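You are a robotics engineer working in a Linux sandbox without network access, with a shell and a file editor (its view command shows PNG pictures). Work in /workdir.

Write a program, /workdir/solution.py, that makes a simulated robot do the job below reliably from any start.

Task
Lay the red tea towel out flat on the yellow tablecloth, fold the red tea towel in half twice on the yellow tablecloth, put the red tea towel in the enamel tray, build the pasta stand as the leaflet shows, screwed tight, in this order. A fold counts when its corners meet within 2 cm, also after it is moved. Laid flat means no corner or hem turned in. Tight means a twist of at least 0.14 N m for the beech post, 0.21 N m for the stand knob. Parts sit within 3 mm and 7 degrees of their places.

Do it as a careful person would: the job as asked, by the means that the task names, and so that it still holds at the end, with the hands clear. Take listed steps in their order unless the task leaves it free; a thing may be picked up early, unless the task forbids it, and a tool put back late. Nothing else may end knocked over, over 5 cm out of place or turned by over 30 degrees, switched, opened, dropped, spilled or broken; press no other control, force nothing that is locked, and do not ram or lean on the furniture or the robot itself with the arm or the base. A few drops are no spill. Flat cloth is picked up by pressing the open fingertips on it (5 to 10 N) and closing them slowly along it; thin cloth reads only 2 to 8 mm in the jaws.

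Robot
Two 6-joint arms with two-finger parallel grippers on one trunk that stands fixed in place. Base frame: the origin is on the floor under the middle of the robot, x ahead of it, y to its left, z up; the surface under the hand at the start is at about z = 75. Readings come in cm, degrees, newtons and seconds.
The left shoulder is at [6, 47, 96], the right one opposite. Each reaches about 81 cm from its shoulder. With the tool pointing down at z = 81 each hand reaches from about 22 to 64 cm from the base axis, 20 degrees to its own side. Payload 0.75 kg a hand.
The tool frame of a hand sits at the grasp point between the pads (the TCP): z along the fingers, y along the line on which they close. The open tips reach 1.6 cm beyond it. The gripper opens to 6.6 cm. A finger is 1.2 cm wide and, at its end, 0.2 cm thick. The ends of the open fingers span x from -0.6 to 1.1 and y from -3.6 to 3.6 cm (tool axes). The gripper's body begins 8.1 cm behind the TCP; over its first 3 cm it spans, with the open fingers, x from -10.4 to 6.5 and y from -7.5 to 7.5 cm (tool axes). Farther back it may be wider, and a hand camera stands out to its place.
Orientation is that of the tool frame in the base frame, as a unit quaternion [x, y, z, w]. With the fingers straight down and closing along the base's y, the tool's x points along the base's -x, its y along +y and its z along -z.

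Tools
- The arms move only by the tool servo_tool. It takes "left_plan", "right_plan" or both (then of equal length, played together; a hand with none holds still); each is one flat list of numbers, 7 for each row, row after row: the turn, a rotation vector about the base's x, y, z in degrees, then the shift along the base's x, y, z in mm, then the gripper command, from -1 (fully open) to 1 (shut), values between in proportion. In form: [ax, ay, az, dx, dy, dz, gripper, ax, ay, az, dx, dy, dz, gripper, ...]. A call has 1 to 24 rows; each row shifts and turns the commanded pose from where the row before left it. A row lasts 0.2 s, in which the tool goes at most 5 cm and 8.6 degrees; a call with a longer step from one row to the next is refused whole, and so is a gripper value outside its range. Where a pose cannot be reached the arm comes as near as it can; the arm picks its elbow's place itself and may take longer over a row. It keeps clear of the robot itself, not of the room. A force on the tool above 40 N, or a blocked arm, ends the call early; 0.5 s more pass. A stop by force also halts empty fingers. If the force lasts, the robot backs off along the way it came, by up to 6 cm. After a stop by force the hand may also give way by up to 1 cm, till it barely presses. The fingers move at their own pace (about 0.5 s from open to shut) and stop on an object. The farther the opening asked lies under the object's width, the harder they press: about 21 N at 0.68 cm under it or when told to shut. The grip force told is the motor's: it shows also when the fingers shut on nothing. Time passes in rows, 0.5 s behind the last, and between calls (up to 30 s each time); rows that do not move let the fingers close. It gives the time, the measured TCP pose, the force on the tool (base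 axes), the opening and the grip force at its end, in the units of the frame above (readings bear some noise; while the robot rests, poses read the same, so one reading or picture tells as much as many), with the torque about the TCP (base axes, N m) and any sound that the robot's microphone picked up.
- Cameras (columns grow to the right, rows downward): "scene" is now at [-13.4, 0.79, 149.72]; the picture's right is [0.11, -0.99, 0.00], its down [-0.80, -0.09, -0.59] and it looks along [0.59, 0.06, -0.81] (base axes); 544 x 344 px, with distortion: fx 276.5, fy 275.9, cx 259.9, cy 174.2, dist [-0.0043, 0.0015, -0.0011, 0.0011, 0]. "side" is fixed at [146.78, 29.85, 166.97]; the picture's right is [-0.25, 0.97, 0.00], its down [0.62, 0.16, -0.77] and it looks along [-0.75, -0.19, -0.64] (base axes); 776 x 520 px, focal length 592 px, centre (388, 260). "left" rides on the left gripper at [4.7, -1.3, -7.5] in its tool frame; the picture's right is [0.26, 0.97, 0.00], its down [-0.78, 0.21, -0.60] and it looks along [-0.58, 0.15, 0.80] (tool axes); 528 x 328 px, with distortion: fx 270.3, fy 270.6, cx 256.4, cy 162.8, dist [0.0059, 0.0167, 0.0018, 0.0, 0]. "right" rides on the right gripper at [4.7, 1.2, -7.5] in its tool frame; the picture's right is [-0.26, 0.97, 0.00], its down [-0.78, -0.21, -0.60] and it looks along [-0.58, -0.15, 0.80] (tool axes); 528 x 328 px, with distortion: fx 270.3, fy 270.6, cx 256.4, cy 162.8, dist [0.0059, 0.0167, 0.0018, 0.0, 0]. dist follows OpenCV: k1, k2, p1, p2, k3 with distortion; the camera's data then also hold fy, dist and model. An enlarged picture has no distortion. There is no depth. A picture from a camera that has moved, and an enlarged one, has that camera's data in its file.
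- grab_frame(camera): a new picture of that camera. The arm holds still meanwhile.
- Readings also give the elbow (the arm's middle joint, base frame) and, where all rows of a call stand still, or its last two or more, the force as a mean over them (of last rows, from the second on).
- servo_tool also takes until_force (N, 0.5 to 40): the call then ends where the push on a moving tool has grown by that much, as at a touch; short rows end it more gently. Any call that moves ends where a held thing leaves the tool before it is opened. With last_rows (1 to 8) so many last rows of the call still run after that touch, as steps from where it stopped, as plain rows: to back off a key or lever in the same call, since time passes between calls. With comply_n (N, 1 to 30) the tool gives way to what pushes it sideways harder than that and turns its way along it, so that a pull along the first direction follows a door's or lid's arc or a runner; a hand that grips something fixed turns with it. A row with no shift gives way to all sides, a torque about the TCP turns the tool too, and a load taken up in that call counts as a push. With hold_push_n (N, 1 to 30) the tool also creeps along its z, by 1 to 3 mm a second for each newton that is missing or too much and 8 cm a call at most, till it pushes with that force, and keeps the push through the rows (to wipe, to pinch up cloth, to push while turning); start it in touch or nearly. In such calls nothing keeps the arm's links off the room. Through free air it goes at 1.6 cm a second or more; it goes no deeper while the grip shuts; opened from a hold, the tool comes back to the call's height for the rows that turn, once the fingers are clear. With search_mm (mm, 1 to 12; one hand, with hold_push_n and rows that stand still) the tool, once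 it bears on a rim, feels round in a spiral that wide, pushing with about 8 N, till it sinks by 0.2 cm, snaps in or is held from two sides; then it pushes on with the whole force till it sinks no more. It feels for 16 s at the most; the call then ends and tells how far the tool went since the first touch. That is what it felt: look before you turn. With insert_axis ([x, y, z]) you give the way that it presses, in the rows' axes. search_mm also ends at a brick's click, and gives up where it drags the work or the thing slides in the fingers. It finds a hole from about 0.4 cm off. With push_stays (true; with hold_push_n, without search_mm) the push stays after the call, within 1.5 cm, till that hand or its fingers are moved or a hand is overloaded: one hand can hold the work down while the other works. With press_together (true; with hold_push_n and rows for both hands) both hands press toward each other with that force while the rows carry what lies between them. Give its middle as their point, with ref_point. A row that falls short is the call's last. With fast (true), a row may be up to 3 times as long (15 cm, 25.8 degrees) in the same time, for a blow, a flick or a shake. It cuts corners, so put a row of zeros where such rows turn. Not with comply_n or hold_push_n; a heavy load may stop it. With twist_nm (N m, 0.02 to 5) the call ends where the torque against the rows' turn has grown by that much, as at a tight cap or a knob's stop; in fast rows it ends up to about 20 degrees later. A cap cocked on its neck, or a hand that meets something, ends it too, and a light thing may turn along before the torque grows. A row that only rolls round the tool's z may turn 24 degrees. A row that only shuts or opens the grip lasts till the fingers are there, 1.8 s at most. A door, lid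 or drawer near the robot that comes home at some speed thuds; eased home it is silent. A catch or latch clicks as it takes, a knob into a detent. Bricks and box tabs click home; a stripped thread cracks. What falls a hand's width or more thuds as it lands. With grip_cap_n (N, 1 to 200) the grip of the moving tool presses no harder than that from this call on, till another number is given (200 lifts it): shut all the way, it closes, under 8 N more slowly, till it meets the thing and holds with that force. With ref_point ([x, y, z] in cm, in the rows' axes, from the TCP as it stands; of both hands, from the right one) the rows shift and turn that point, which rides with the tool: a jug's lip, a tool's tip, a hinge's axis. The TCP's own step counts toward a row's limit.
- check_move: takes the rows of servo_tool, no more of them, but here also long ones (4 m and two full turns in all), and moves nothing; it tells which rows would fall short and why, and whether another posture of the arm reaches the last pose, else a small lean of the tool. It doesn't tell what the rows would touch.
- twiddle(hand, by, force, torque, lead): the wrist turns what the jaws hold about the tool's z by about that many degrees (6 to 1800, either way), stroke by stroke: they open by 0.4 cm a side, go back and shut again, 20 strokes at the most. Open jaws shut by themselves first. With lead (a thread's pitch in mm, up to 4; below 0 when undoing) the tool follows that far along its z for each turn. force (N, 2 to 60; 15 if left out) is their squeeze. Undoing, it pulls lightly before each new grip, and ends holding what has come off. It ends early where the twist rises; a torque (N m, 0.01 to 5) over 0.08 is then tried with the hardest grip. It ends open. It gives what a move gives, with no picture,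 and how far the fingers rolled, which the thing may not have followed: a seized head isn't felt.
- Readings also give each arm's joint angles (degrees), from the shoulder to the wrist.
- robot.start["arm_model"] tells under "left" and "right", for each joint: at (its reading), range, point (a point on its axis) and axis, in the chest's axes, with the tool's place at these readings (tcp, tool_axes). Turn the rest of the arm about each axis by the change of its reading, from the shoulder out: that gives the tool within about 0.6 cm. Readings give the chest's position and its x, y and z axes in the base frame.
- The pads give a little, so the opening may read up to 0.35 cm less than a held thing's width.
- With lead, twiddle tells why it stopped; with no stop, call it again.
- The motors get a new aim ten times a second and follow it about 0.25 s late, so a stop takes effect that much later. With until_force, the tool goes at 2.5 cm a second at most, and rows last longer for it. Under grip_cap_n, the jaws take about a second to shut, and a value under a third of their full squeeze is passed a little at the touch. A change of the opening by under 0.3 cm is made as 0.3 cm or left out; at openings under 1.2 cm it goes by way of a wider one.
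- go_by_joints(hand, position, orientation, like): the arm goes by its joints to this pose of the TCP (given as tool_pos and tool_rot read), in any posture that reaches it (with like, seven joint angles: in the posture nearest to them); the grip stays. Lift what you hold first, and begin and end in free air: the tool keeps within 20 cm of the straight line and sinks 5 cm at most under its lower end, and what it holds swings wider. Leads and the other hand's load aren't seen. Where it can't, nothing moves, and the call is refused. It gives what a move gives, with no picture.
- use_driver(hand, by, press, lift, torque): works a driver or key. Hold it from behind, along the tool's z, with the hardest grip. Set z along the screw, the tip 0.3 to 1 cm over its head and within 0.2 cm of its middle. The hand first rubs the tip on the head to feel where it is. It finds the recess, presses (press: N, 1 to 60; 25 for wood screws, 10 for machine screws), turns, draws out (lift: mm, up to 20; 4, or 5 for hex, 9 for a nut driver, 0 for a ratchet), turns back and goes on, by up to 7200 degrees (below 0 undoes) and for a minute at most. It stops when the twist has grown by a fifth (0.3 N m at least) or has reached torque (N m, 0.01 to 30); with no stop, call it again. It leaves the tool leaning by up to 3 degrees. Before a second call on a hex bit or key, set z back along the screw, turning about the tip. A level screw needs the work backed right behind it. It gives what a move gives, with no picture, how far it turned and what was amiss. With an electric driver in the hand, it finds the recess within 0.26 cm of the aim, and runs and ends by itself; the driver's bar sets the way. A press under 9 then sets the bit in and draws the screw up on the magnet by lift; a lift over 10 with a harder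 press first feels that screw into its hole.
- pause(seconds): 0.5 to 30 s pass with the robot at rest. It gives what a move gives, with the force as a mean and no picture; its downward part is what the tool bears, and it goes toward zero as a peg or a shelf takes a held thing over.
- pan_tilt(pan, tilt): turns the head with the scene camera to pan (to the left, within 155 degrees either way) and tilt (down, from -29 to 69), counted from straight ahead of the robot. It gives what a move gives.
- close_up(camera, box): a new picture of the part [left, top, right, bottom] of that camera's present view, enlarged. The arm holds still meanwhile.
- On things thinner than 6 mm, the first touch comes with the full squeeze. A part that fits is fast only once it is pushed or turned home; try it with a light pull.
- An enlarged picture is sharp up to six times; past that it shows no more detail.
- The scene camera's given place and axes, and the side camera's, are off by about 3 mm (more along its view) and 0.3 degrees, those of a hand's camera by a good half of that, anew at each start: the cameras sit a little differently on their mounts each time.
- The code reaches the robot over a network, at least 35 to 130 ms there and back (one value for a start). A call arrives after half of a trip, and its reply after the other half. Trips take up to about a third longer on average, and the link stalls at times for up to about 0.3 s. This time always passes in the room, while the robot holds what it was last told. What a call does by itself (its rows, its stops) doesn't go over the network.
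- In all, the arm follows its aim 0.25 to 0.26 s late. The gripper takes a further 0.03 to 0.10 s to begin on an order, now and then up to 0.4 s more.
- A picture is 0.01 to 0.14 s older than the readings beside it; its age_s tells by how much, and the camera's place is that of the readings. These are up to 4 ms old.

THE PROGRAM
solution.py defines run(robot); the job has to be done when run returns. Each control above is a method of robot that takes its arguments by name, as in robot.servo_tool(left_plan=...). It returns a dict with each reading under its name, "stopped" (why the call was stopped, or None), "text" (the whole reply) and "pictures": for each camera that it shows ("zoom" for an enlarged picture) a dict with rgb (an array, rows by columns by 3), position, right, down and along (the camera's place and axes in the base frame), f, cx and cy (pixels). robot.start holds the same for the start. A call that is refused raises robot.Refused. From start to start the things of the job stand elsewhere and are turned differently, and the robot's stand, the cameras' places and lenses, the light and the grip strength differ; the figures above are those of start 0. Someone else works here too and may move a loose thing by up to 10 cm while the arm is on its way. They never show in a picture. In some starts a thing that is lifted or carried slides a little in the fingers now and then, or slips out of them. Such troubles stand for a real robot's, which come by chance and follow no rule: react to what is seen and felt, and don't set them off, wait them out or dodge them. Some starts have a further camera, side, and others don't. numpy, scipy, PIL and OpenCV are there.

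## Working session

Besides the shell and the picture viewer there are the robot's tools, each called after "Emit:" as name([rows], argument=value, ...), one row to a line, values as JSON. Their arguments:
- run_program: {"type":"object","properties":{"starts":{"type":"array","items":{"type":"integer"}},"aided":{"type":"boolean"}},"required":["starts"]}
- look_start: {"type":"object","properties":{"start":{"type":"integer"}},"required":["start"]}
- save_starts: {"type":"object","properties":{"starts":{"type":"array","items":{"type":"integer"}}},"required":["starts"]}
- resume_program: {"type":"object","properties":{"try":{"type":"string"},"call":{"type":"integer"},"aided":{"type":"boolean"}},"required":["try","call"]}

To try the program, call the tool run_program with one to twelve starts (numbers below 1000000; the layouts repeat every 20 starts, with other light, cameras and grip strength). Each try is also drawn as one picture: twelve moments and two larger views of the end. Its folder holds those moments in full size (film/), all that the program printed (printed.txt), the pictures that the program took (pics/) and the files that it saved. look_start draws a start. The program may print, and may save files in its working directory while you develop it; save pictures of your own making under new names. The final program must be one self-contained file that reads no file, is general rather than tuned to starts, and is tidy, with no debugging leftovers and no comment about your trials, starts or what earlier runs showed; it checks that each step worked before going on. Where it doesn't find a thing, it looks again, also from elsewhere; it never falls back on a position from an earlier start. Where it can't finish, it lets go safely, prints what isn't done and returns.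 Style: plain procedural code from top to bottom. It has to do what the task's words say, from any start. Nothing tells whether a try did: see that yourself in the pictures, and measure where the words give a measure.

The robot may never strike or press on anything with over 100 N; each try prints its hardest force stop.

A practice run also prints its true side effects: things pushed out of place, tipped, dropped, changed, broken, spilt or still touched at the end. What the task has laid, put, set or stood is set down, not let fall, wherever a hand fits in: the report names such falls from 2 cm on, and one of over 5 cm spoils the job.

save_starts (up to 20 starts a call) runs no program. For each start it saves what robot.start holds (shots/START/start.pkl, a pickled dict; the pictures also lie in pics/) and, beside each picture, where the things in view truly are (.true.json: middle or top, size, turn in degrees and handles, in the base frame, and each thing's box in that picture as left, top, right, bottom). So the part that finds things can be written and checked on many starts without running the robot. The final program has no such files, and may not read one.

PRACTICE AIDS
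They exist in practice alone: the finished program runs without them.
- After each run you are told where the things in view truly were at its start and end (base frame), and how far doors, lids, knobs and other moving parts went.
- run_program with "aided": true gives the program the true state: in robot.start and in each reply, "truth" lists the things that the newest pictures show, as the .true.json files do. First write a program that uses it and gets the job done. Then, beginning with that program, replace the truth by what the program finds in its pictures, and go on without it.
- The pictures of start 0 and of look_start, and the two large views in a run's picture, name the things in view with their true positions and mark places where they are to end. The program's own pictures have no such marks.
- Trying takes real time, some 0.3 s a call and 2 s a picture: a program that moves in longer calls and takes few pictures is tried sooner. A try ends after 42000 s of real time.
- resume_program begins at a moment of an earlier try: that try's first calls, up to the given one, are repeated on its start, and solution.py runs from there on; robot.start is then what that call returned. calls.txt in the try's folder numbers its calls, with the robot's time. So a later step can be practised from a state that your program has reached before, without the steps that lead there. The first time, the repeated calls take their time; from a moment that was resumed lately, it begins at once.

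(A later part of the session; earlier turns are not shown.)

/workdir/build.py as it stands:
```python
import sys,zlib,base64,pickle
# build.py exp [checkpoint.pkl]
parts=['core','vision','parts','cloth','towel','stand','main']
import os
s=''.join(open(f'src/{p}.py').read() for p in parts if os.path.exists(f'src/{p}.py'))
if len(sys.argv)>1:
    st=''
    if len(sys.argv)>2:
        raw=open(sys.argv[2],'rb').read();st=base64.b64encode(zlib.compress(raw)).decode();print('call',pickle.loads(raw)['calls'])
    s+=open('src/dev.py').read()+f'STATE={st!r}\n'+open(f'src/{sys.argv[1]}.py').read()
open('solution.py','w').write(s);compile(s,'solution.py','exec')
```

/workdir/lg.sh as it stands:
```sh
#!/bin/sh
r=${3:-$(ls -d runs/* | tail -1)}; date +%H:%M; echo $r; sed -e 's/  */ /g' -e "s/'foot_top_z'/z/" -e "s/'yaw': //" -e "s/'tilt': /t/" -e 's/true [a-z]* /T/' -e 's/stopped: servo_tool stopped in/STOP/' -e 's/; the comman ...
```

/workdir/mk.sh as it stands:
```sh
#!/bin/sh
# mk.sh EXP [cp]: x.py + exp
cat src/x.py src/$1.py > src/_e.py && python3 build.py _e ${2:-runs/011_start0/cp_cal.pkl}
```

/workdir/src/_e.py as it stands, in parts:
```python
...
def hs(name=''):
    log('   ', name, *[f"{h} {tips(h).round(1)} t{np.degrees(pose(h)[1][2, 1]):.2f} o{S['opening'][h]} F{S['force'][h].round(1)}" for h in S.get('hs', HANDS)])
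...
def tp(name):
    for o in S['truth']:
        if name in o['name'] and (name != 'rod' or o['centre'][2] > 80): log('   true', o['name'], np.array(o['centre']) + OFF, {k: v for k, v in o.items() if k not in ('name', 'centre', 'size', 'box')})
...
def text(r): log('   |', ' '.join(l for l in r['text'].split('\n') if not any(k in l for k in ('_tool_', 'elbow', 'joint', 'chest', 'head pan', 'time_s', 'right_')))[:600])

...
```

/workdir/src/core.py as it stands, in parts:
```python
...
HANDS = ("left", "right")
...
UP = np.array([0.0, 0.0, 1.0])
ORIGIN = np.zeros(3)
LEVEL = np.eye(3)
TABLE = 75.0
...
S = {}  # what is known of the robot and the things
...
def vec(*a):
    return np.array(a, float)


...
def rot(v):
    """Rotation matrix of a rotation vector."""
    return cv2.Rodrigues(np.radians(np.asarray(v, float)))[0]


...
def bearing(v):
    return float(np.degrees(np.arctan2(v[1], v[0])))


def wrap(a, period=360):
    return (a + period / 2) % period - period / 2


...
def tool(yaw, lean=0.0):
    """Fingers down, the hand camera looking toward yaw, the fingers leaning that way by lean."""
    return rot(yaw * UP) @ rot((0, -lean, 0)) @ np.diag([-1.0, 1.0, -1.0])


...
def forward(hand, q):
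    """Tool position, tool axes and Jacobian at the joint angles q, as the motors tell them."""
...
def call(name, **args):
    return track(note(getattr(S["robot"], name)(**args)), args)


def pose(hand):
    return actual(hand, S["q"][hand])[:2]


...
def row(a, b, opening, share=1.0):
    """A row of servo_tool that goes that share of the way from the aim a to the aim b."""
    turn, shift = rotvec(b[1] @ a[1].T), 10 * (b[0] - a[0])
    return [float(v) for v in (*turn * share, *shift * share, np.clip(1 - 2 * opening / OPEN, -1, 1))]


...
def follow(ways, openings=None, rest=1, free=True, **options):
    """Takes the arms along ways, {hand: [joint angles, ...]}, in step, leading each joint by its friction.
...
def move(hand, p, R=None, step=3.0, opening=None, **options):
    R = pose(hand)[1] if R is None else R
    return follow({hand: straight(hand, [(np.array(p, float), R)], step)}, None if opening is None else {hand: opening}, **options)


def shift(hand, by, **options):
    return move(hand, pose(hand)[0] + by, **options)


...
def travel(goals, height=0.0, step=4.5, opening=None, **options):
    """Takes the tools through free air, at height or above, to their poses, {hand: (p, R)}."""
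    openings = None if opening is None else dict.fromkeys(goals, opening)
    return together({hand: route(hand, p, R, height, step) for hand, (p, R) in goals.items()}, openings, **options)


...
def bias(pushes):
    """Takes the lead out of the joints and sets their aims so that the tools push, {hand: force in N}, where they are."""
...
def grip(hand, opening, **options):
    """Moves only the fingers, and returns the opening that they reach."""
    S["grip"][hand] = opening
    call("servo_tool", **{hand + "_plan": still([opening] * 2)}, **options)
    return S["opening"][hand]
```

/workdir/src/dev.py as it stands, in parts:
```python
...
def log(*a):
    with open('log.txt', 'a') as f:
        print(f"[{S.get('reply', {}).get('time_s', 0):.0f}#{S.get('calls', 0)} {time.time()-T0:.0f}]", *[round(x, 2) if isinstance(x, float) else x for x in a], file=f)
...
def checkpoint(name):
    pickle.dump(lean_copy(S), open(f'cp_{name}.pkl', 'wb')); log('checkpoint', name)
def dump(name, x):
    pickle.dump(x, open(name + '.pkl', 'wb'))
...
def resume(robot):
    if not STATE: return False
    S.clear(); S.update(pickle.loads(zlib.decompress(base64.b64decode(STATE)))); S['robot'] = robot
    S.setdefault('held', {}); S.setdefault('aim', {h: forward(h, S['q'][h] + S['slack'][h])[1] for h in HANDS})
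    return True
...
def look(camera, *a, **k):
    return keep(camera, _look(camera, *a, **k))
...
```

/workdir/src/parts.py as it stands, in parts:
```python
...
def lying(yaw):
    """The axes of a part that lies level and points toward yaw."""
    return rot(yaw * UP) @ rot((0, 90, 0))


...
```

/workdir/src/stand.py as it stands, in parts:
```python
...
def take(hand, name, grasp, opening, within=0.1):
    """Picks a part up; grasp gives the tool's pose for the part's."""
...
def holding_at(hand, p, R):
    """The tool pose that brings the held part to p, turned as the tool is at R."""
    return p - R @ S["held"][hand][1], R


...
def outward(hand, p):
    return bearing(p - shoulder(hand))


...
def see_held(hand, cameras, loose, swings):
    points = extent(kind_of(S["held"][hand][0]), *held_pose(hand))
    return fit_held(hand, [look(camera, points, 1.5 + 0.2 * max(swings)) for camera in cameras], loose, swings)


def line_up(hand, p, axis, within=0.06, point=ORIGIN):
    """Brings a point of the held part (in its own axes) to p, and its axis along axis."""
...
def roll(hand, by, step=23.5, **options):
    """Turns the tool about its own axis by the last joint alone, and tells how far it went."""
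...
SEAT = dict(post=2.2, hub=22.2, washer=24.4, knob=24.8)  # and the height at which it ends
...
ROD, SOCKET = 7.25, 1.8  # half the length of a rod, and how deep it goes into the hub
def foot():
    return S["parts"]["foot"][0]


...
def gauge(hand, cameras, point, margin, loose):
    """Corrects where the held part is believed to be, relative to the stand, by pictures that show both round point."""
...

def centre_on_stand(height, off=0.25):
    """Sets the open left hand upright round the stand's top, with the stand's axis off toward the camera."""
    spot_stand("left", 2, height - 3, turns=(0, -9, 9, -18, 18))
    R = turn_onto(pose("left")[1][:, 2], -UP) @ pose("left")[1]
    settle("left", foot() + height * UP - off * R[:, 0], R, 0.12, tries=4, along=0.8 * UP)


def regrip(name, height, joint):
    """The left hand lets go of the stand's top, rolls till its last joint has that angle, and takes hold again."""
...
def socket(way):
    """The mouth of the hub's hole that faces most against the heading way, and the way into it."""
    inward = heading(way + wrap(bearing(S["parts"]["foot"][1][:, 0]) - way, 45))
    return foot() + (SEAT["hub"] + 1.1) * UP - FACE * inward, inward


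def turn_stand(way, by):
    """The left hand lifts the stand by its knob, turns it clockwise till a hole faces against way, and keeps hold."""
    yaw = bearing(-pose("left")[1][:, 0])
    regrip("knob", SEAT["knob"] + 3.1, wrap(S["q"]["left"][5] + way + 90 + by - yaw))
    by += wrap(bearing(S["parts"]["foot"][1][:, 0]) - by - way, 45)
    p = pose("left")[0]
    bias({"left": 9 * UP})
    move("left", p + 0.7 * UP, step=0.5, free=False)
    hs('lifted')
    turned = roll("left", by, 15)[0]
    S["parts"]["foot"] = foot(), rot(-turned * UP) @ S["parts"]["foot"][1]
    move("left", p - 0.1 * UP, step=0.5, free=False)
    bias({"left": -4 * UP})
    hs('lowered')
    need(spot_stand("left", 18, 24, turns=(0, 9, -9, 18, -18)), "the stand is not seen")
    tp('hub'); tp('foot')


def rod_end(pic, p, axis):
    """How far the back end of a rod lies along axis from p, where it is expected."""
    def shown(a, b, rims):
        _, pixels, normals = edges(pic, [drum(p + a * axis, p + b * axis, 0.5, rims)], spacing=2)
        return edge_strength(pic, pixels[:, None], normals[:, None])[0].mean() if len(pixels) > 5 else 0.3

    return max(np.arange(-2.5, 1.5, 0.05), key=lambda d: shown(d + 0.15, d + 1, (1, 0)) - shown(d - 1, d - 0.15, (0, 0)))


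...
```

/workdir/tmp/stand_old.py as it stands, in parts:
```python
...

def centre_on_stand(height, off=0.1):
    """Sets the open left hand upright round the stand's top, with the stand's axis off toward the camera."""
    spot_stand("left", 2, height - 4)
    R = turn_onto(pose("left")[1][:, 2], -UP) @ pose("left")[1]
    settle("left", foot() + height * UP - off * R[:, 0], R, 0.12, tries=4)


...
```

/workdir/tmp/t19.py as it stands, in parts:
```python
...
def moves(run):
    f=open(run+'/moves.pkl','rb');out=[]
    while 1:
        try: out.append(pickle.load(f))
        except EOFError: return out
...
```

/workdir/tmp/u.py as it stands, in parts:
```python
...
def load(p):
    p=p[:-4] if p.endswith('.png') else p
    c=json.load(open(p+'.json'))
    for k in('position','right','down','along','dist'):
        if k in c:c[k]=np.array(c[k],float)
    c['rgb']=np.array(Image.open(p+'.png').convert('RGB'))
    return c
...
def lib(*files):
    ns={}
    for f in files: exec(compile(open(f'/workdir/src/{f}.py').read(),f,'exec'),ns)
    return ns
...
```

```bash
cd /workdir && cat tmp/t19.py; cat tmp/u.py | head -40; ls runs/046_start0 | head -30; ls runs/*/moves.pkl; sed -n '/^ *\(41[0-9]\|420\)\b/p' runs/046_start0/calls.txt | cut -c1-200; ./lg.sh 'reg \|roll -\|stand \[' 150 | tail -42
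```

```text
import sys;sys.path.insert(0,'/workdir/tmp')
from u import *
np.set_printoptions(precision=2,suppress=True,linewidth=220,floatmode='fixed',sign=' ')
PLAY=np.array([0.12, 1.05, 0.33, 0.1, 0.12, 0.12])
def moves(run):
    f=open(run+'/moves.pkl','rb');out=[]
    while 1:
        try: out.append(pickle.load(f))
        except EOFError: return out
if __name__=='__main__':
  for c,b,w,a,k in moves('runs/046_start0'):
    for h in w:
        if h=='right' and 480<c<512:
            q,s=b[h];way=w[h];sl=s.copy();p=q
            for st in way:
                sl=np.clip(np.clip(sl,-PLAY,PLAY)+PLAY*(st-p)/.03,-PLAY,PLAY);p=st
            dc=way[-1]+sl-q-s
            print(c,len(way),'want',(way[-1]-q)[:5],'dc',dc[:5],'got',(a[h][0]-q)[:5])
import json,pickle,numpy as np,cv2,glob,os
from PIL import Image
def load(p):
    p=p[:-4] if p.endswith('.png') else p
    c=json.load(open(p+'.json'))
    for k in('position','right','down','along','dist'):
        if k in c:c[k]=np.array(c[k],float)
    c['rgb']=np.array(Image.open(p+'.png').convert('RGB'))
    return c
def proj(c,P):
    P=np.asarray(P,float);d=P-c['position']
    z=d@c['along'];x=d@c['right']/z;y=d@c['down']/z
    if 'dist' in c:
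        k1,k2,p1,p2,k3=c['dist'];r2=x*x+y*y;s=1+k1*r2+k2*r2**2+k3*r2**3
        x,y=x*s+2*p1*x*y+p2*(r2+2*x*x),y*s+p1*(r2+2*y*y)+2*p2*x*y
    return np.stack([c['cx']+c['f']*x,c['cy']+c.get('fy',c['f'])*y],-1)
def top(c,x0,x1,y0,y1,z,s):
    X,Y=np.meshgrid(np.arange(x1,x0,-1/s),np.arange(y1,y0,-1/s),indexing='ij')
    uv=proj(c,np.stack([X,Y,np.full_like(X,z)],-1)).astype(np.float32)
    return cv2.remap(c['rgb'],uv[...,0]-.5,uv[...,1]-.5,cv2.INTER_LINEAR)
def grid(im,x0,x1,y0,y1,s,step=10):
    im=im.copy()
    for x in range(int(np.ceil(x0/step))*step,int(x1),step):
        r=int((x1-x)*s);cv2.line(im,(0,r),(im.shape[1],r),(0,120,255),1);cv2.putText(im,str(x),(2,r-2),0,.4,(0,0,255),1)
    for y in range(int(np.ceil(y0/step))*step,int(y1),step):
        r=int((y1-y)*s);cv2.line(im,(r,0),(r,im.shape[0]),(0,120,255),1);cv2.putText(im,str(y),(r+2,12),0,.4,(0,0,255),1)
    return im
def show(ims,cols=2,out='/workdir/tmp/m.png',W=None):
    if W: ims=[cv2.resize(i,(W,int(i.shape[0]*W/i.shape[1])),interpolation=cv2.INTER_AREA if W<i.shape[1] else cv2.INTER_LINEAR) for i in ims]
    H=max(i.shape[0] for i in ims);W=max(i.shape[1] for i in ims)
    rows=(len(ims)+cols-1)//cols
    M=np.zeros((H*rows,W*cols,3),np.uint8)
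    for k,i in enumerate(ims):
        if i.ndim==2:i=np.dstack([i]*3)
        M[(k//cols)*H:(k//cols)*H+i.shape[0],(k%cols)*W:(k%cols)*W+i.shape[1]]=i
    Image.fromarray(M).save(out)
def lib(*files):
    ns={}
    for f in files: exec(compile(open(f'/workdir/src/{f}.py').read(),f,'exec'),ns)
    return ns
calls.txt
cp_aimed.pkl
cp_k1.pkl
cp_knob.pkl
cp_r0.pkl
cp_r1.pkl
film
film.png
log.txt
moves.pkl
pic_0274_right.pkl
pic_0292_left.pkl
pic_0303_scene.pkl
pic_0304_right.pkl
pic_0305_left.pkl
pic_0307_scene.pkl
pic_0308_right.pkl
pic_0309_left.pkl
pic_0311_scene.pkl
pic_0312_right.pkl
pic_0313_left.pkl
pic_0317_left.pkl
pic_0325_tw_s.pkl
pic_0328_left.pkl
pic_0335_tw_s.pkl
pic_0338_left.pkl
pic_0345_tw_s.pkl
pic_0348_left.pkl
pic_0356_tw_s.pkl
pic_0359_left.pkl
runs/046_start0/moves.pkl
410 570.7 s servo_tool
411 571.8 s servo_tool
412 572.6 s servo_tool
413 573.8 s servo_tool
414 575.4 s servo_tool
415 581.7 s servo_tool
416 581.8 s close_up
417 583.0 s servo_tool
418 584.8 s servo_tool
419 584.9 s close_up
420 587.1 s servo_tool
639#467 roll 5.27 4.66 [-0.15, -0.03, 0.04] [0.3 1.2 -10.7] [40.97 21.63 103.3] [-0.69 0.68 0.] 2.81
641#469 lowered left [41.3 21.8 101.1] t-0.85 o2.81 F[1.8 -1.1 3.8]
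641#470 Thub [41.2 21.85 98.4] {29.0, t1, z: [97.2, 99.5]}
641#470 Tfoot [41. 21.95 76.8] {-37.0, t1, z: [75.0, 78.5]}
641#470 checkpoint r0
646#472 spot rod 7 [36.36 -28.58 77.1] [0.02 0.35 0.] [-0. 0. 0.58] 0.93
653#478 take rod 7 [0. 0.02 0.] [0.33 0.14 -0.03] [-1.12 -2.9 2.97] 0.86
658#480 held rod 7 [-3.49 -12.19 21.94] by [-0.06 -0.01 0.09] at [-2.14 -0.01 3.13] axis [-0.74 -0. 0.67] tilt 90.86 0.95
658#480 Trod [37.7 9.55 96.9] {-17.0, t89, z: [96.2, 97.6]}
664#486 held rod 7 [-2.83 -10.23 23.14] by [0.13 -0.11 0.17] at [-2.01 -0.12 3.3] axis [-0.74 -0. 0.67] tilt 90.35 0.97
664#486 off [0.19 -0.06 0.19] 0.99
668#491 held rod 7 [-2.93 -9.94 23.16] by [-0.01 -0.16 0.18] at [-2.02 -0.28 3.49] axis [-0.74 -0.01 0.67] tilt 90.35 0.98
668#491 off [0.18 -0.06 0.15] 0.39
675#499 held rod 7 [-2.94 -9.71 23.11] by [0.07 -0.13 0.16] at [-1.94 -0.41 3.65] axis [-0.74 -0.01 0.67] tilt 90.01 0.96
675#499 off [0.18 -0.06 0.04] 0.49
682#507 held rod 7 [-2.93 -9.85 22.99] by [-0.02 -0.14 0.16] at [-1.96 -0.55 3.81] axis [-0.74 -0.01 0.67] tilt 89.29 0.95
682#507 off [0.21 -0.07 0.13] 0.76
682#507 checkpoint aimed
684#508 in 0.08 [-0.08 0.03 -0.37] -8.42 L [0. 0. 0.] 1.33
685#509 in 0.36 [-0.35 0.11 -0.28] -9.53 L [0. 0. 0.] 1.08
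686#510 in 0.51 [-0.36 0.11 -0.19] -8.59 L [0. 0. 0.] 0.75
686#511 Trod [37.6 12.25 99.] {-16.0, t91, z: [98.2, 99.7]}
686#511 Thub [41.2 21.85 98.3] {27.0, t0, z: [97.2, 99.5]}
688#512 in 0.6 [-0.41 0.13 -0.19] -12.54 L [0.04 0.07 -0.01] 2.42
689#513 in 0.66 [-0.41 0.13 -0.18] -14.19 L [0.07 0.12 -0.] 4.26
690#514 in 0.72 [-0.39 0.12 -0.15] -14.14 L [0.08 0.16 -0.02] 4.97
690#515 Trod [37.7 12.45 99.] {-16.0, t91, z: [98.3, 99.8]}
690#515 Thub [41.3 22.05 98.3] {27.0, t0, z: [97.2, 99.5]}
692#516 in 0.76 [-0.33 0.1 -0.04] -15.35 L [0.13 0.21 -0.01] 7.32
693#517 in 0.85 [-0.29 0.09 -0.03] -15.29 L [0.2 0.27 -0.] 1.76
694#518 in 0.97 [-0.29 0.09 -0.03] -17.7 L [0.23 0.4 0.01] 1.97
694#519 Trod [37.9 12.65 98.9] {-15.0, t92, z: [98.1, 99.8]}
694#519 Thub [41.4 22.25 98.3] {26.0, t0, z: [97.2, 99.5]}
695#520 in 1.02 [-0.32 0.1 0.04] -18.62 L [0.29 0.43 0.] 8.58
696#521 in 1.0 [-0.29 0.09 0.06] -15.8 L [0.32 0.39 0.01] 6.57
698#522 in 1.03 [-0.29 0.09 0.02] -15.25 L [0.29 0.43 0.02] 1.88
698#523 Trod [37.9 12.75 98.9] {-15.0, t92, z: [98.1, 99.8]}
698#523 Thub [41.5 22.25 98.4] {26.0, t1, z: [97.2, 99.5]}
699#524 in 1.03 [-0.28 0.09 -0.] -13.07 L [0.27 0.44 0.02] 3.16
700#525 in 1.04 [-0.28 0.09 -0.01] -9.83 L [0.27 0.45 0.02] 1.62
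704#529 Thub [41.4 22.15 98.3] {25.0, t0, z: [97.2, 99.5]}
704#529 checkpoint r1
```

```bash
cd /workdir && cat > tmp/t20.py <<'E'
import sys;sys.path.insert(0,'/workdir/tmp')
from t19 import *
ns=lib('core');S=ns['S'];S.update(pickle.load(open('runs/046_start0/cp_knob.pkl','rb')))
M=moves('runs/046_start0')
for c,b,w,a,k in M:
    if 505<c<527:
        for h in ('right','left'):
            if h in a:
                q,sl,F,m=a[h];J=ns['forward'](h,q)[2]
                tau=-(J[:3].T@F+np.radians(J[3:].T@np.array(m)*100))
                print(c,h[0],'slack',sl,'tau',tau,'dq',q-b[h][0])
E
python3 tmp/t20.py | sort -k2,2 -s
```

```text
508 l slack [ 0.00  0.37  0.30  0.01 -0.01  0.00] tau [ 0.92  0.15 -0.11  0.40 -0.10  0.00] dq [ 0.00  0.00  0.00  0.00  0.00  0.00]
509 l slack [ 0.00  0.37  0.30  0.01 -0.01  0.00] tau [ 1.17 -0.48  0.13  0.49  0.38 -0.05] dq [ 0.00  0.00  0.00  0.00  0.00  0.00]
510 l slack [ 0.00  0.37  0.30  0.01 -0.01  0.00] tau [ 0.66 -0.29 -0.11  0.37  0.15 -0.03] dq [ 0.00  0.00  0.00  0.00  0.00  0.00]
512 l slack [ 0.10  0.37  0.28  0.01 -0.02  0.21] tau [ 1.84 -2.84 -1.99  0.67  0.11  0.06] dq [-0.10 -0.00  0.02 -0.00  0.00 -0.21]
513 l slack [ 0.22  0.40  0.06  0.20 -0.03  0.43] tau [ 2.16 -4.04 -4.79  0.76 -1.26  0.03] dq [ 0.01 -0.01  0.01 -0.18 -0.00 -0.10]
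514 l slack [ 0.22  0.74 -0.27  0.38 -0.05  0.54] tau [ 2.33 -2.58 -4.25  0.91 -1.81  0.18] dq [-0.00  0.01  0.02 -0.10  0.02 -0.11]
516 l slack [ 0.29  0.63 -0.26  0.43 -0.25  0.57] tau [ 3.02 -3.10 -6.67  1.25 -3.26  0.15] dq [-0.07  0.07 -0.11 -0.05  0.11 -0.03]
517 l slack [ 0.48 -1.12  0.42  0.31 -0.22  0.60] tau [ 2.21 -0.86  1.14  0.89  1.44  0.14] dq [-0.18  0.00 -0.02  0.12 -0.03 -0.03]
518 l slack [ 0.54 -0.99  0.24  0.51 -0.14  0.74] tau [ 2.89  0.11  2.75  1.27  2.02  0.15] dq [-0.06 -0.14  0.18 -0.20 -0.08 -0.14]
520 l slack [ 0.61  1.07 -0.36  0.54 -0.11  0.82] tau [ 4.00 -1.70 -5.71  1.74 -3.24  0.18] dq [-0.07  0.04 -0.05 -0.02 -0.03 -0.09]
521 l slack [ 0.60  0.95 -0.17  0.52 -0.21  0.72] tau [ 3.30 -0.42 -3.46  1.74 -2.67  0.15] dq [ 0.01  0.12 -0.19  0.01  0.12  0.11]
522 l slack [ 0.62 -1.06  0.38  0.52 -0.23  0.78] tau [ 2.93  0.00  2.67  1.47  1.94  0.05] dq [-0.02 -0.09  0.11  0.00 -0.01 -0.06]
524 l slack [ 0.58 -1.05  0.36  0.60 -0.27  0.76] tau [ 2.92 -1.92 -0.20  1.23  0.85  0.21] dq [ 0.04 -0.01  0.02 -0.08  0.04  0.02]
525 l slack [ 0.59 -1.04  0.35  0.60 -0.27  0.65] tau [ 2.71  0.39  3.02  1.37  1.92  0.13] dq [-0.01  0.00  0.01 -0.00 -0.00  0.10]
508 r slack [-0.12  2.02 -1.76 -0.23  0.50  0.58] tau [ 0.05 -2.01 -4.55  0.35 -2.50 -0.08] dq [ 0.37 -0.01 -0.18 -0.25  0.20  0.07]
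509 r slack [-0.35  1.69 -0.73  0.08 -0.06 -0.04] tau [-1.40 -1.78 -4.91  0.16 -2.99 -0.02] dq [ 0.02  0.49 -1.31 -0.37  0.66  0.71]
510 r slack [-0.24  1.97 -1.19 -0.03  0.17  0.29] tau [-0.93 -1.79 -4.46  0.33 -2.61  0.09] dq [-0.03  0.33 -0.56 -0.13  0.14  0.00]
512 r slack [-0.21  2.13 -1.37 -0.08  0.18  0.45] tau [-0.36 -0.91 -5.27  0.34 -3.41  0.02] dq [ 0.02  0.18 -0.40 -0.08  0.20  0.02]
513 r slack [-0.18  2.16 -1.43 -0.12  0.18  0.48] tau [ 0.15  0.11 -5.18  0.45 -3.66  0.01] dq [-0.00  0.16 -0.27 -0.03  0.13  0.07]
514 r slack [-0.15  2.12 -1.37 -0.12  0.08  0.51] tau [-0.87 -0.23 -5.46  0.39 -3.87  0.13] dq [-0.02  0.18 -0.30 -0.05  0.19  0.04]
516 r slack [-0.04  2.00 -1.23 -0.11 -0.09  0.63] tau [-0.06 -0.33 -5.90  0.53 -4.15  0.08] dq [-0.09  0.25 -0.35 -0.06  0.25 -0.06]
517 r slack [ 0.20  1.85 -1.04 -0.10 -0.42  0.51] tau [-0.07  0.27 -5.44  0.48 -3.94  0.02] dq [ 0.01  0.25 -0.36 -0.05  0.16  0.17]
518 r slack [ 0.25  1.71 -0.76 -0.23 -0.71  0.63] tau [ 1.03 -0.49 -6.74  0.76 -4.73  0.02] dq [-0.02  0.34 -0.63  0.06  0.42 -0.01]
520 r slack [ 0.32  1.85 -0.93 -0.25 -0.68  0.78] tau [-0.71 -0.00 -6.88  0.41 -5.07 -0.03] dq [-0.04  0.13 -0.28 -0.09  0.14 -0.01]
521 r slack [ 0.29  1.95 -1.12  0.04 -0.64  0.68] tau [ 0.29  0.29 -5.67  0.60 -4.42  0.06] dq [ 0.05  0.00 -0.00 -0.32  0.02  0.16]
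522 r slack [ 0.24  1.89 -1.02  0.26 -0.66  0.64] tau [-0.44 -2.49 -7.35  0.63 -4.77  0.05] dq [ 0.04  0.02 -0.03 -0.00 -0.01  0.02]
524 r slack [ 0.26  1.93 -1.12  0.11 -0.62  0.75] tau [ 1.53  0.25 -4.65  0.69 -3.62 -0.05] dq [-0.01  0.01  0.01  0.13 -0.01 -0.08]
525 r slack [ 0.25  1.94 -1.16  0.10 -0.56  0.88] tau [ 1.78  1.50 -2.61  0.63 -2.54  0.03] dq [ 0.01  0.00  0.02  0.01 -0.05 -0.13]
```

```bash
cd /workdir
python3 - <<'E'
s=open('src/stand.py').read()
a=s.index('def turn_stand(');b=s.index('def rod_end(')
s=s[:a]+'''def hold_stand(way):
    """The left hand holds the stand by its knob, with its camera beside the hole that faces against way."""
    yaw = bearing(-pose("left")[1][:, 0])
    regrip("knob", SEAT["knob"] + 3.1, S["q"]["left"][5] + wrap(way + 55 - yaw - 90) + 90)


def turn_stand(by):
    """The left hand lifts the stand by its knob and turns it clockwise."""
    p = pose("left")[0]
    bias({"left": 9 * UP})
    move("left", p + 0.7 * UP, step=0.5, free=False)
    hs('lifted')
    turned = roll("left", by, 15)[0]
    S["parts"]["foot"] = foot(), rot(-turned * UP) @ S["parts"]["foot"][1]
    move("left", p - 0.1 * UP, step=0.5, free=False)
    bias({"left": -4 * UP})
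    hs('lowered')


'''+s[b:]
s=s.replace('def centre_on_stand(height, off=0.25)','def centre_on_stand(height, off=0.1)')
open('src/stand.py','w').write(s)
E
cat > src/s7.py <<'E'

def sync(hand, q6=None):
    q = S['q'][hand].copy()
    if q6 is not None: q[5] = q6
    p, R, _ = forward(hand, q)
    like = np.insert(q, 2, 0)
    try:
        t = S['reply']['time_s']
        r = call('go_by_joints', hand=hand, position=[float(v) for v in p], orientation=[float(v) for v in Rotation.from_matrix(R).as_quat()], like=[float(v) for v in like])
        S['aim'][hand] = R; S['slack'][hand] = q - S['q'][hand]; log('sync', r['time_s'] - t, S['q'][hand] - q); text(r)
    except Exception as e: log('refused', e)
def steps(hand, by, n, name):
    out = []
    for k in range(n):
        q0 = S['q'][hand]; call('servo_tool', **{hand + '_plan': row((ORIGIN, LEVEL), by, S['grip'][hand])})
        q1 = S['q'][hand]
        if k % 3 == 2: call('pause', seconds=1.0)
        out.append((q0, q1, S['q'][hand], S['force'][hand]))
    S.setdefault('steps', []).append((name, hand, by, out))
def run(robot):
    resume(robot); S['hs'] = ['left']
    way = outward('right', foot())
    grip('left', 4.5); shift('left', 3.5 * UP); roll('left', -90); roll('left', 180); sync('left'); roll('left', -90); roll('left', -90); sync('left', 100); roll('left', 90)
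    hold_stand(way); log(S['q']['left'])
    by = (bearing(S['parts']['foot'][1][:, 0]) - way) % 45; log('by', by)
    turn_stand(by); hold_stand(way); tp('hub'); checkpoint('r0')
    name = 'rod %d' % min(range(8), key=lambda k: S['parts']['rod %d' % k][0][1])
    mouth, inward = socket(way); lean = 42
    p, R = S["parts"][name]
    S["parts"][name] = p, lying(wrap(bearing(R[:, 2]) - outward("right", p), 180) + outward("right", p))
    def grasp(p, R):
        axes = tool(bearing(R[:, 2]), lean)
        return p - 3.2 * R[:, 2] - axes @ vec(0.3, 0, 0.9), axes
    take("right", name, grasp, 2.8)
    travel({"right": holding_at("right", mouth - (ROD + 4) * inward, tool(bearing(inward), lean))}, TABLE + 16, 4)
    see_held("right", ["scene"], (0.4, 0.1, 0.3, 0.5, 4, 0.5), (0, 8, -8, 16, -16, 24, -24, 32, -32)); tp('rod'); look('right')
    line_up("right", mouth - 1.2 * inward, inward, 0.2, point=ROD * UP)
    for _ in range(2):
        gauge("right", ("scene", "left"), mouth - 3 * inward, 7, (0.3, 0.3, 0.3, 1.5, 1.5, 1.5)); tp('rod'); tp('hub')
    log(S['q']); checkpoint('aimed'); S['hs'] = HANDS
    side = np.cross(UP, inward)
    for by, n, nm in ((-0.25 * inward, 14, 'back'), (0.25 * inward, 10, 'in'), (-0.25 * inward, 10, 'back'), (0.2 * UP, 15, 'up'), (-0.2 * UP, 21, 'down'), (0.1 * side, 9, 'left'), (-0.1 * side, 12, 'right')):
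        steps('right', (by, LEVEL), n, nm)
    dump('steps', S['steps'])
E
./mk.sh s7 runs/046_start0/cp_knob.pkl && cat > tmp/d2.py <<'E'
exec(open('/workdir/tmp/dry.py').read())
ns['steps']=ns['sync']=ns['dump']=lambda *a,**k:None
S['steps']=[]
run(R);print(S['q'])
E
python3 tmp/d2.py
```

```text
call 416
left 6 maxstep 1.0 lo [ 35.  14.  70.   2.  88. 151.] hi [ 35.  15.  77.   3.  93. 151.] [ 41.7  21.4 101.3]
right 17 maxstep 14.0 lo [-19. -20. 110. -86.  38.  -5.] hi [ 64.   4. 153.   2.  89. 143.] [ 28.9 -28.9  81.7]
right 19 maxstep 16.0 lo [  53.  -10.   82. -112.   34.   -1.] hi [ 62.  22. 148.   1.  38. 162.] [33.8  6.6 97.7]Traceback (most recent call last):
  File "/workdir/tmp/d2.py", line 4, in <module>
    run(R);print(S['q'])
    ~~~^^^
  File "s", line 1728, in run
KeyError: 'steps'
```

Emit:
resume_program(try="046_start0", call=416, aided=true)

```text
start 0: the program ran to its end; ended at 762 s after 169 calls; force stops 0; side effects: stand rod is still touched; stand knob is still touched; picture: runs/047_start0/film.png
truly, at the start (base frame, cm): red tea towel middle [46.5, 27.4, 76.0], its own corners [[29.7, 34.5, 75.1], [28.4, 21.3, 75.1], [63.8, 21.8, 75.1], [61.5, 36.3, 75.1]], 51% lying open; yellow tablecloth top [58.6, 16.1, 75.0], turned -90.0 degrees; towel tray top [39.6, 48.6, 75.4], turned -75.0 degrees; marble foot middle [50.1, 3.1, 77.6], turned -90.0 degrees; walnut hub middle [34.6, 5.1, 77.0], turned -90.0 degrees; brass washer middle [49.1, -12.9, 76.9], turned -90.0 degrees; drying rod middle [36.1, -2.4, 77.1], turned -90.0 degrees; drying rod middle [36.1, -6.2, 77.1], turned -90.0 degrees; drying rod middle [36.1, -10.0, 77.1], turned -90.0 degrees; drying rod middle [36.1, -13.8, 77.1], turned -90.0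 degrees; drying rod middle [36.1, -17.6, 77.1], turned -90.0 degrees; drying rod middle [36.1, -21.4, 77.1], turned -90.0 degrees; drying rod middle [36.1, -25.2, 77.1], turned -90.0 degrees; drying rod middle [36.1, -29.0, 77.1], turned -90.0 degrees; beech post middle [55.6, -17.8, 77.7], turned 0.0 degrees; stand knob middle [49.1, -20.9, 77.4], turned -90.0 degrees
truly, at the end (base frame, cm): red tea towel middle [39.1, 46.5, 78.1], its own corners [[37.5, 51.9, 75.5], [33.5, 44.3, 75.5], [46.5, 45.6, 75.5], [40.7, 50.4, 75.5]], 21% lying open; yellow tablecloth top [58.6, 16.1, 75.0], turned -90.0 degrees; towel tray top [39.6, 48.6, 75.4], turned -75.0 degrees; marble foot middle [40.9, 21.3, 76.7], turned -48.0 degrees; walnut hub middle [40.9, 21.3, 98.3], turned 18.0 degrees; brass washer middle [40.9, 21.3, 99.6], turned 54.0 degrees; drying rod middle [35.8, -2.1, 77.1], turned -90.0 degrees; drying rod middle [35.8, -5.9, 77.1], turned -90.0 degrees; drying rod middle [35.8, -9.7, 77.1], turned -90.0 degrees; drying rod middle [35.9, -13.5, 77.1], turned -90.0 degrees; drying rod middle [35.9, -17.3, 77.1], turned -90.0 degrees; drying rod middle [36.0, -21.1, 77.1], turned -90.0 degrees; drying rod middle [36.0, -24.9, 77.1], turned -90.0 degrees; drying rod middle [33.8, 8.2, 99.3], turned -26.0 degrees; beech post middle [40.9, 21.4, 89.1], turned -136.0 degrees; stand knob middle [40.9, 21.4, 101.4], turned -60.0 degrees
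```

```bash
cd /workdir && ./lg.sh 'zzz' 260
```

```text
11:51
runs/047_start0
586#419 roll -90 -89.98 [-0.12, -0.13, -0.01] [-7.2 4.2 -4.3] [42. 21.41 106.88] [-0.68 1.36 0.] 4.54
588#420 roll 180 179.65 [-0.07, -0.13, 0.07] [-5.4 2.7 -4.3] [41.91 21.31 106.75] [1.18 -0.16 0.] 4.54
589#421 sync 0.8 [-0.01 0.2 -0.03 0.02 0.05 -0.]
589#421 | left_contact_force: [0.1, -0.3, 1.9] left_moment: [0.02, 0.02, 0.01] left_opening: 4.54 left_grasp_force: 0.0 stops so far: 1
590#422 roll -90 -89.39 [-0.07, -0.17, -0.02] [-2.6 1.4 -0.6] [41.91 21.28 106.49] [0.99 -0.51 0.] 4.54
592#423 roll -90 -89.57 [-0.04, -0.04, -0.01] [-6.1 3.3 -3.7] [41.87 21.34 106.33] [0.71 -0.92 0.] 4.54
593#424 sync 1.2 [0. 0.21 0.05 -0.01 -0.09 -0.27]
593#424 | left_contact_force: [-1.0, 2.1, 1.1] left_moment: [-0.06, 0.0, 0.03] left_opening: 4.54 left_grasp_force: 0.2 stops so far: 1
594#425 roll 90 89.54 [-0.07, -0.07, 0.02] [-2.8 1.3 0.7] [41.9 21.32 105.92] [0.33 -1.46 0.] 4.54
597#427 roll -140.42 -139.58 [0.04, 0.04, -0.03] [-0.8 0.6 1.5] [41.87 21.32 105.93] [0.3 -1.54 0.] 4.54
597#428 stand [41.57 21.6 75.05] [-0.01 -0.02 0.05] 42.73 0.75
603#432 [35.33 14.08 77.4 2.19 87.51 150.2]
603#432 by 25.15
605#434 lifted left [41.6 21.5 101.4] t-0.30 o2.88 F[-1.4 3. -13.1]
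606#435 roll 25.15 24.62 [-0.05, -0.16, 0.01] [-2.4 1.7 -12.3] [41.39 21.76 103.18] [-0.39 0.06 0.] 2.88
608#437 lowered left [41.4 21.3 101.2] t-0.01 o2.88 F[-0.7 0.7 8.3]
610#439 roll -25.88 -25.4 [-0.07, -0.08, 0.01] [0.5 -0.1 0.4] [41.5 21.56 102.69] [0.09 0.34 0.] 4.46
610#440 stand [41.19 21.55 75.05] [-0.39 -0.05 0.05] 17.59 0.78
615#444 Thub [41.3 21.55 98.3] {17.0, t0, z: [97.2, 99.4]}
615#444 checkpoint r0
619#446 spot rod 7 [36.39 -28.57 77.1] [0.04 0.36 0.] [-0. 0. 0.59] 0.91
628#453 take rod 7 [-0.02 0.18 -0.02] [-0.26 -0.97 -0.38] [-1.29 -1.38 2.34] 0.9
632#455 held rod 7 [-6.56 -12.4 21.34] by [-0.06 -0.02 0.2] at [-2.11 -0.02 3.26] axis [-0.72 -0. 0.69] tilt 93.18 0.79
632#455 Trod [34.5 9.05 96.4] {-28.0, t87, z: [95.4, 97.3]}
639#462 reg scene [-0.03 0.01 0.2] 17.52 0.94
639#463 reg left [0.01 0.02 0.08] 17.57 0.74
639#463 held rod 7 [-5.31 -10.1 23.14] by [0.09 0.05 -0.03] at [-2.02 0.03 3.23] axis [-0.73 0. 0.68] tilt 89.77 0.75
639#463 Trod [35.9 11.35 98.2] {-27.0, t90, z: [97.5, 98.8]}
639#463 Thub [41.3 21.55 98.3] {17.0, t0, z: [97.2, 99.4]}
639#464 reg scene [-0.04 0.01 0.21] 17.53 0.95
639#465 reg left [0.01 0.02 0.08] 17.57 0.73
639#465 held rod 7 [-5.31 -10.11 23.14] by [-0. -0. -0.] at [-2.02 0.03 3.23] axis [-0.73 0. 0.69] tilt 89.81 0.74
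639#465 Trod [35.9 11.35 98.2] {-27.0, t90, z: [97.5, 98.8]}
639#465 Thub [41.3 21.55 98.3] {17.0, t0, z: [97.2, 99.4]}
639#465 {'left': array([35.33, 14.12, 76.88, 2.79, 88.79, 150.67]), 'right': array([62.16, 26.7 , 76.29, 2.69, 34.77, -2.3])}
639#465 checkpoint aimed
```

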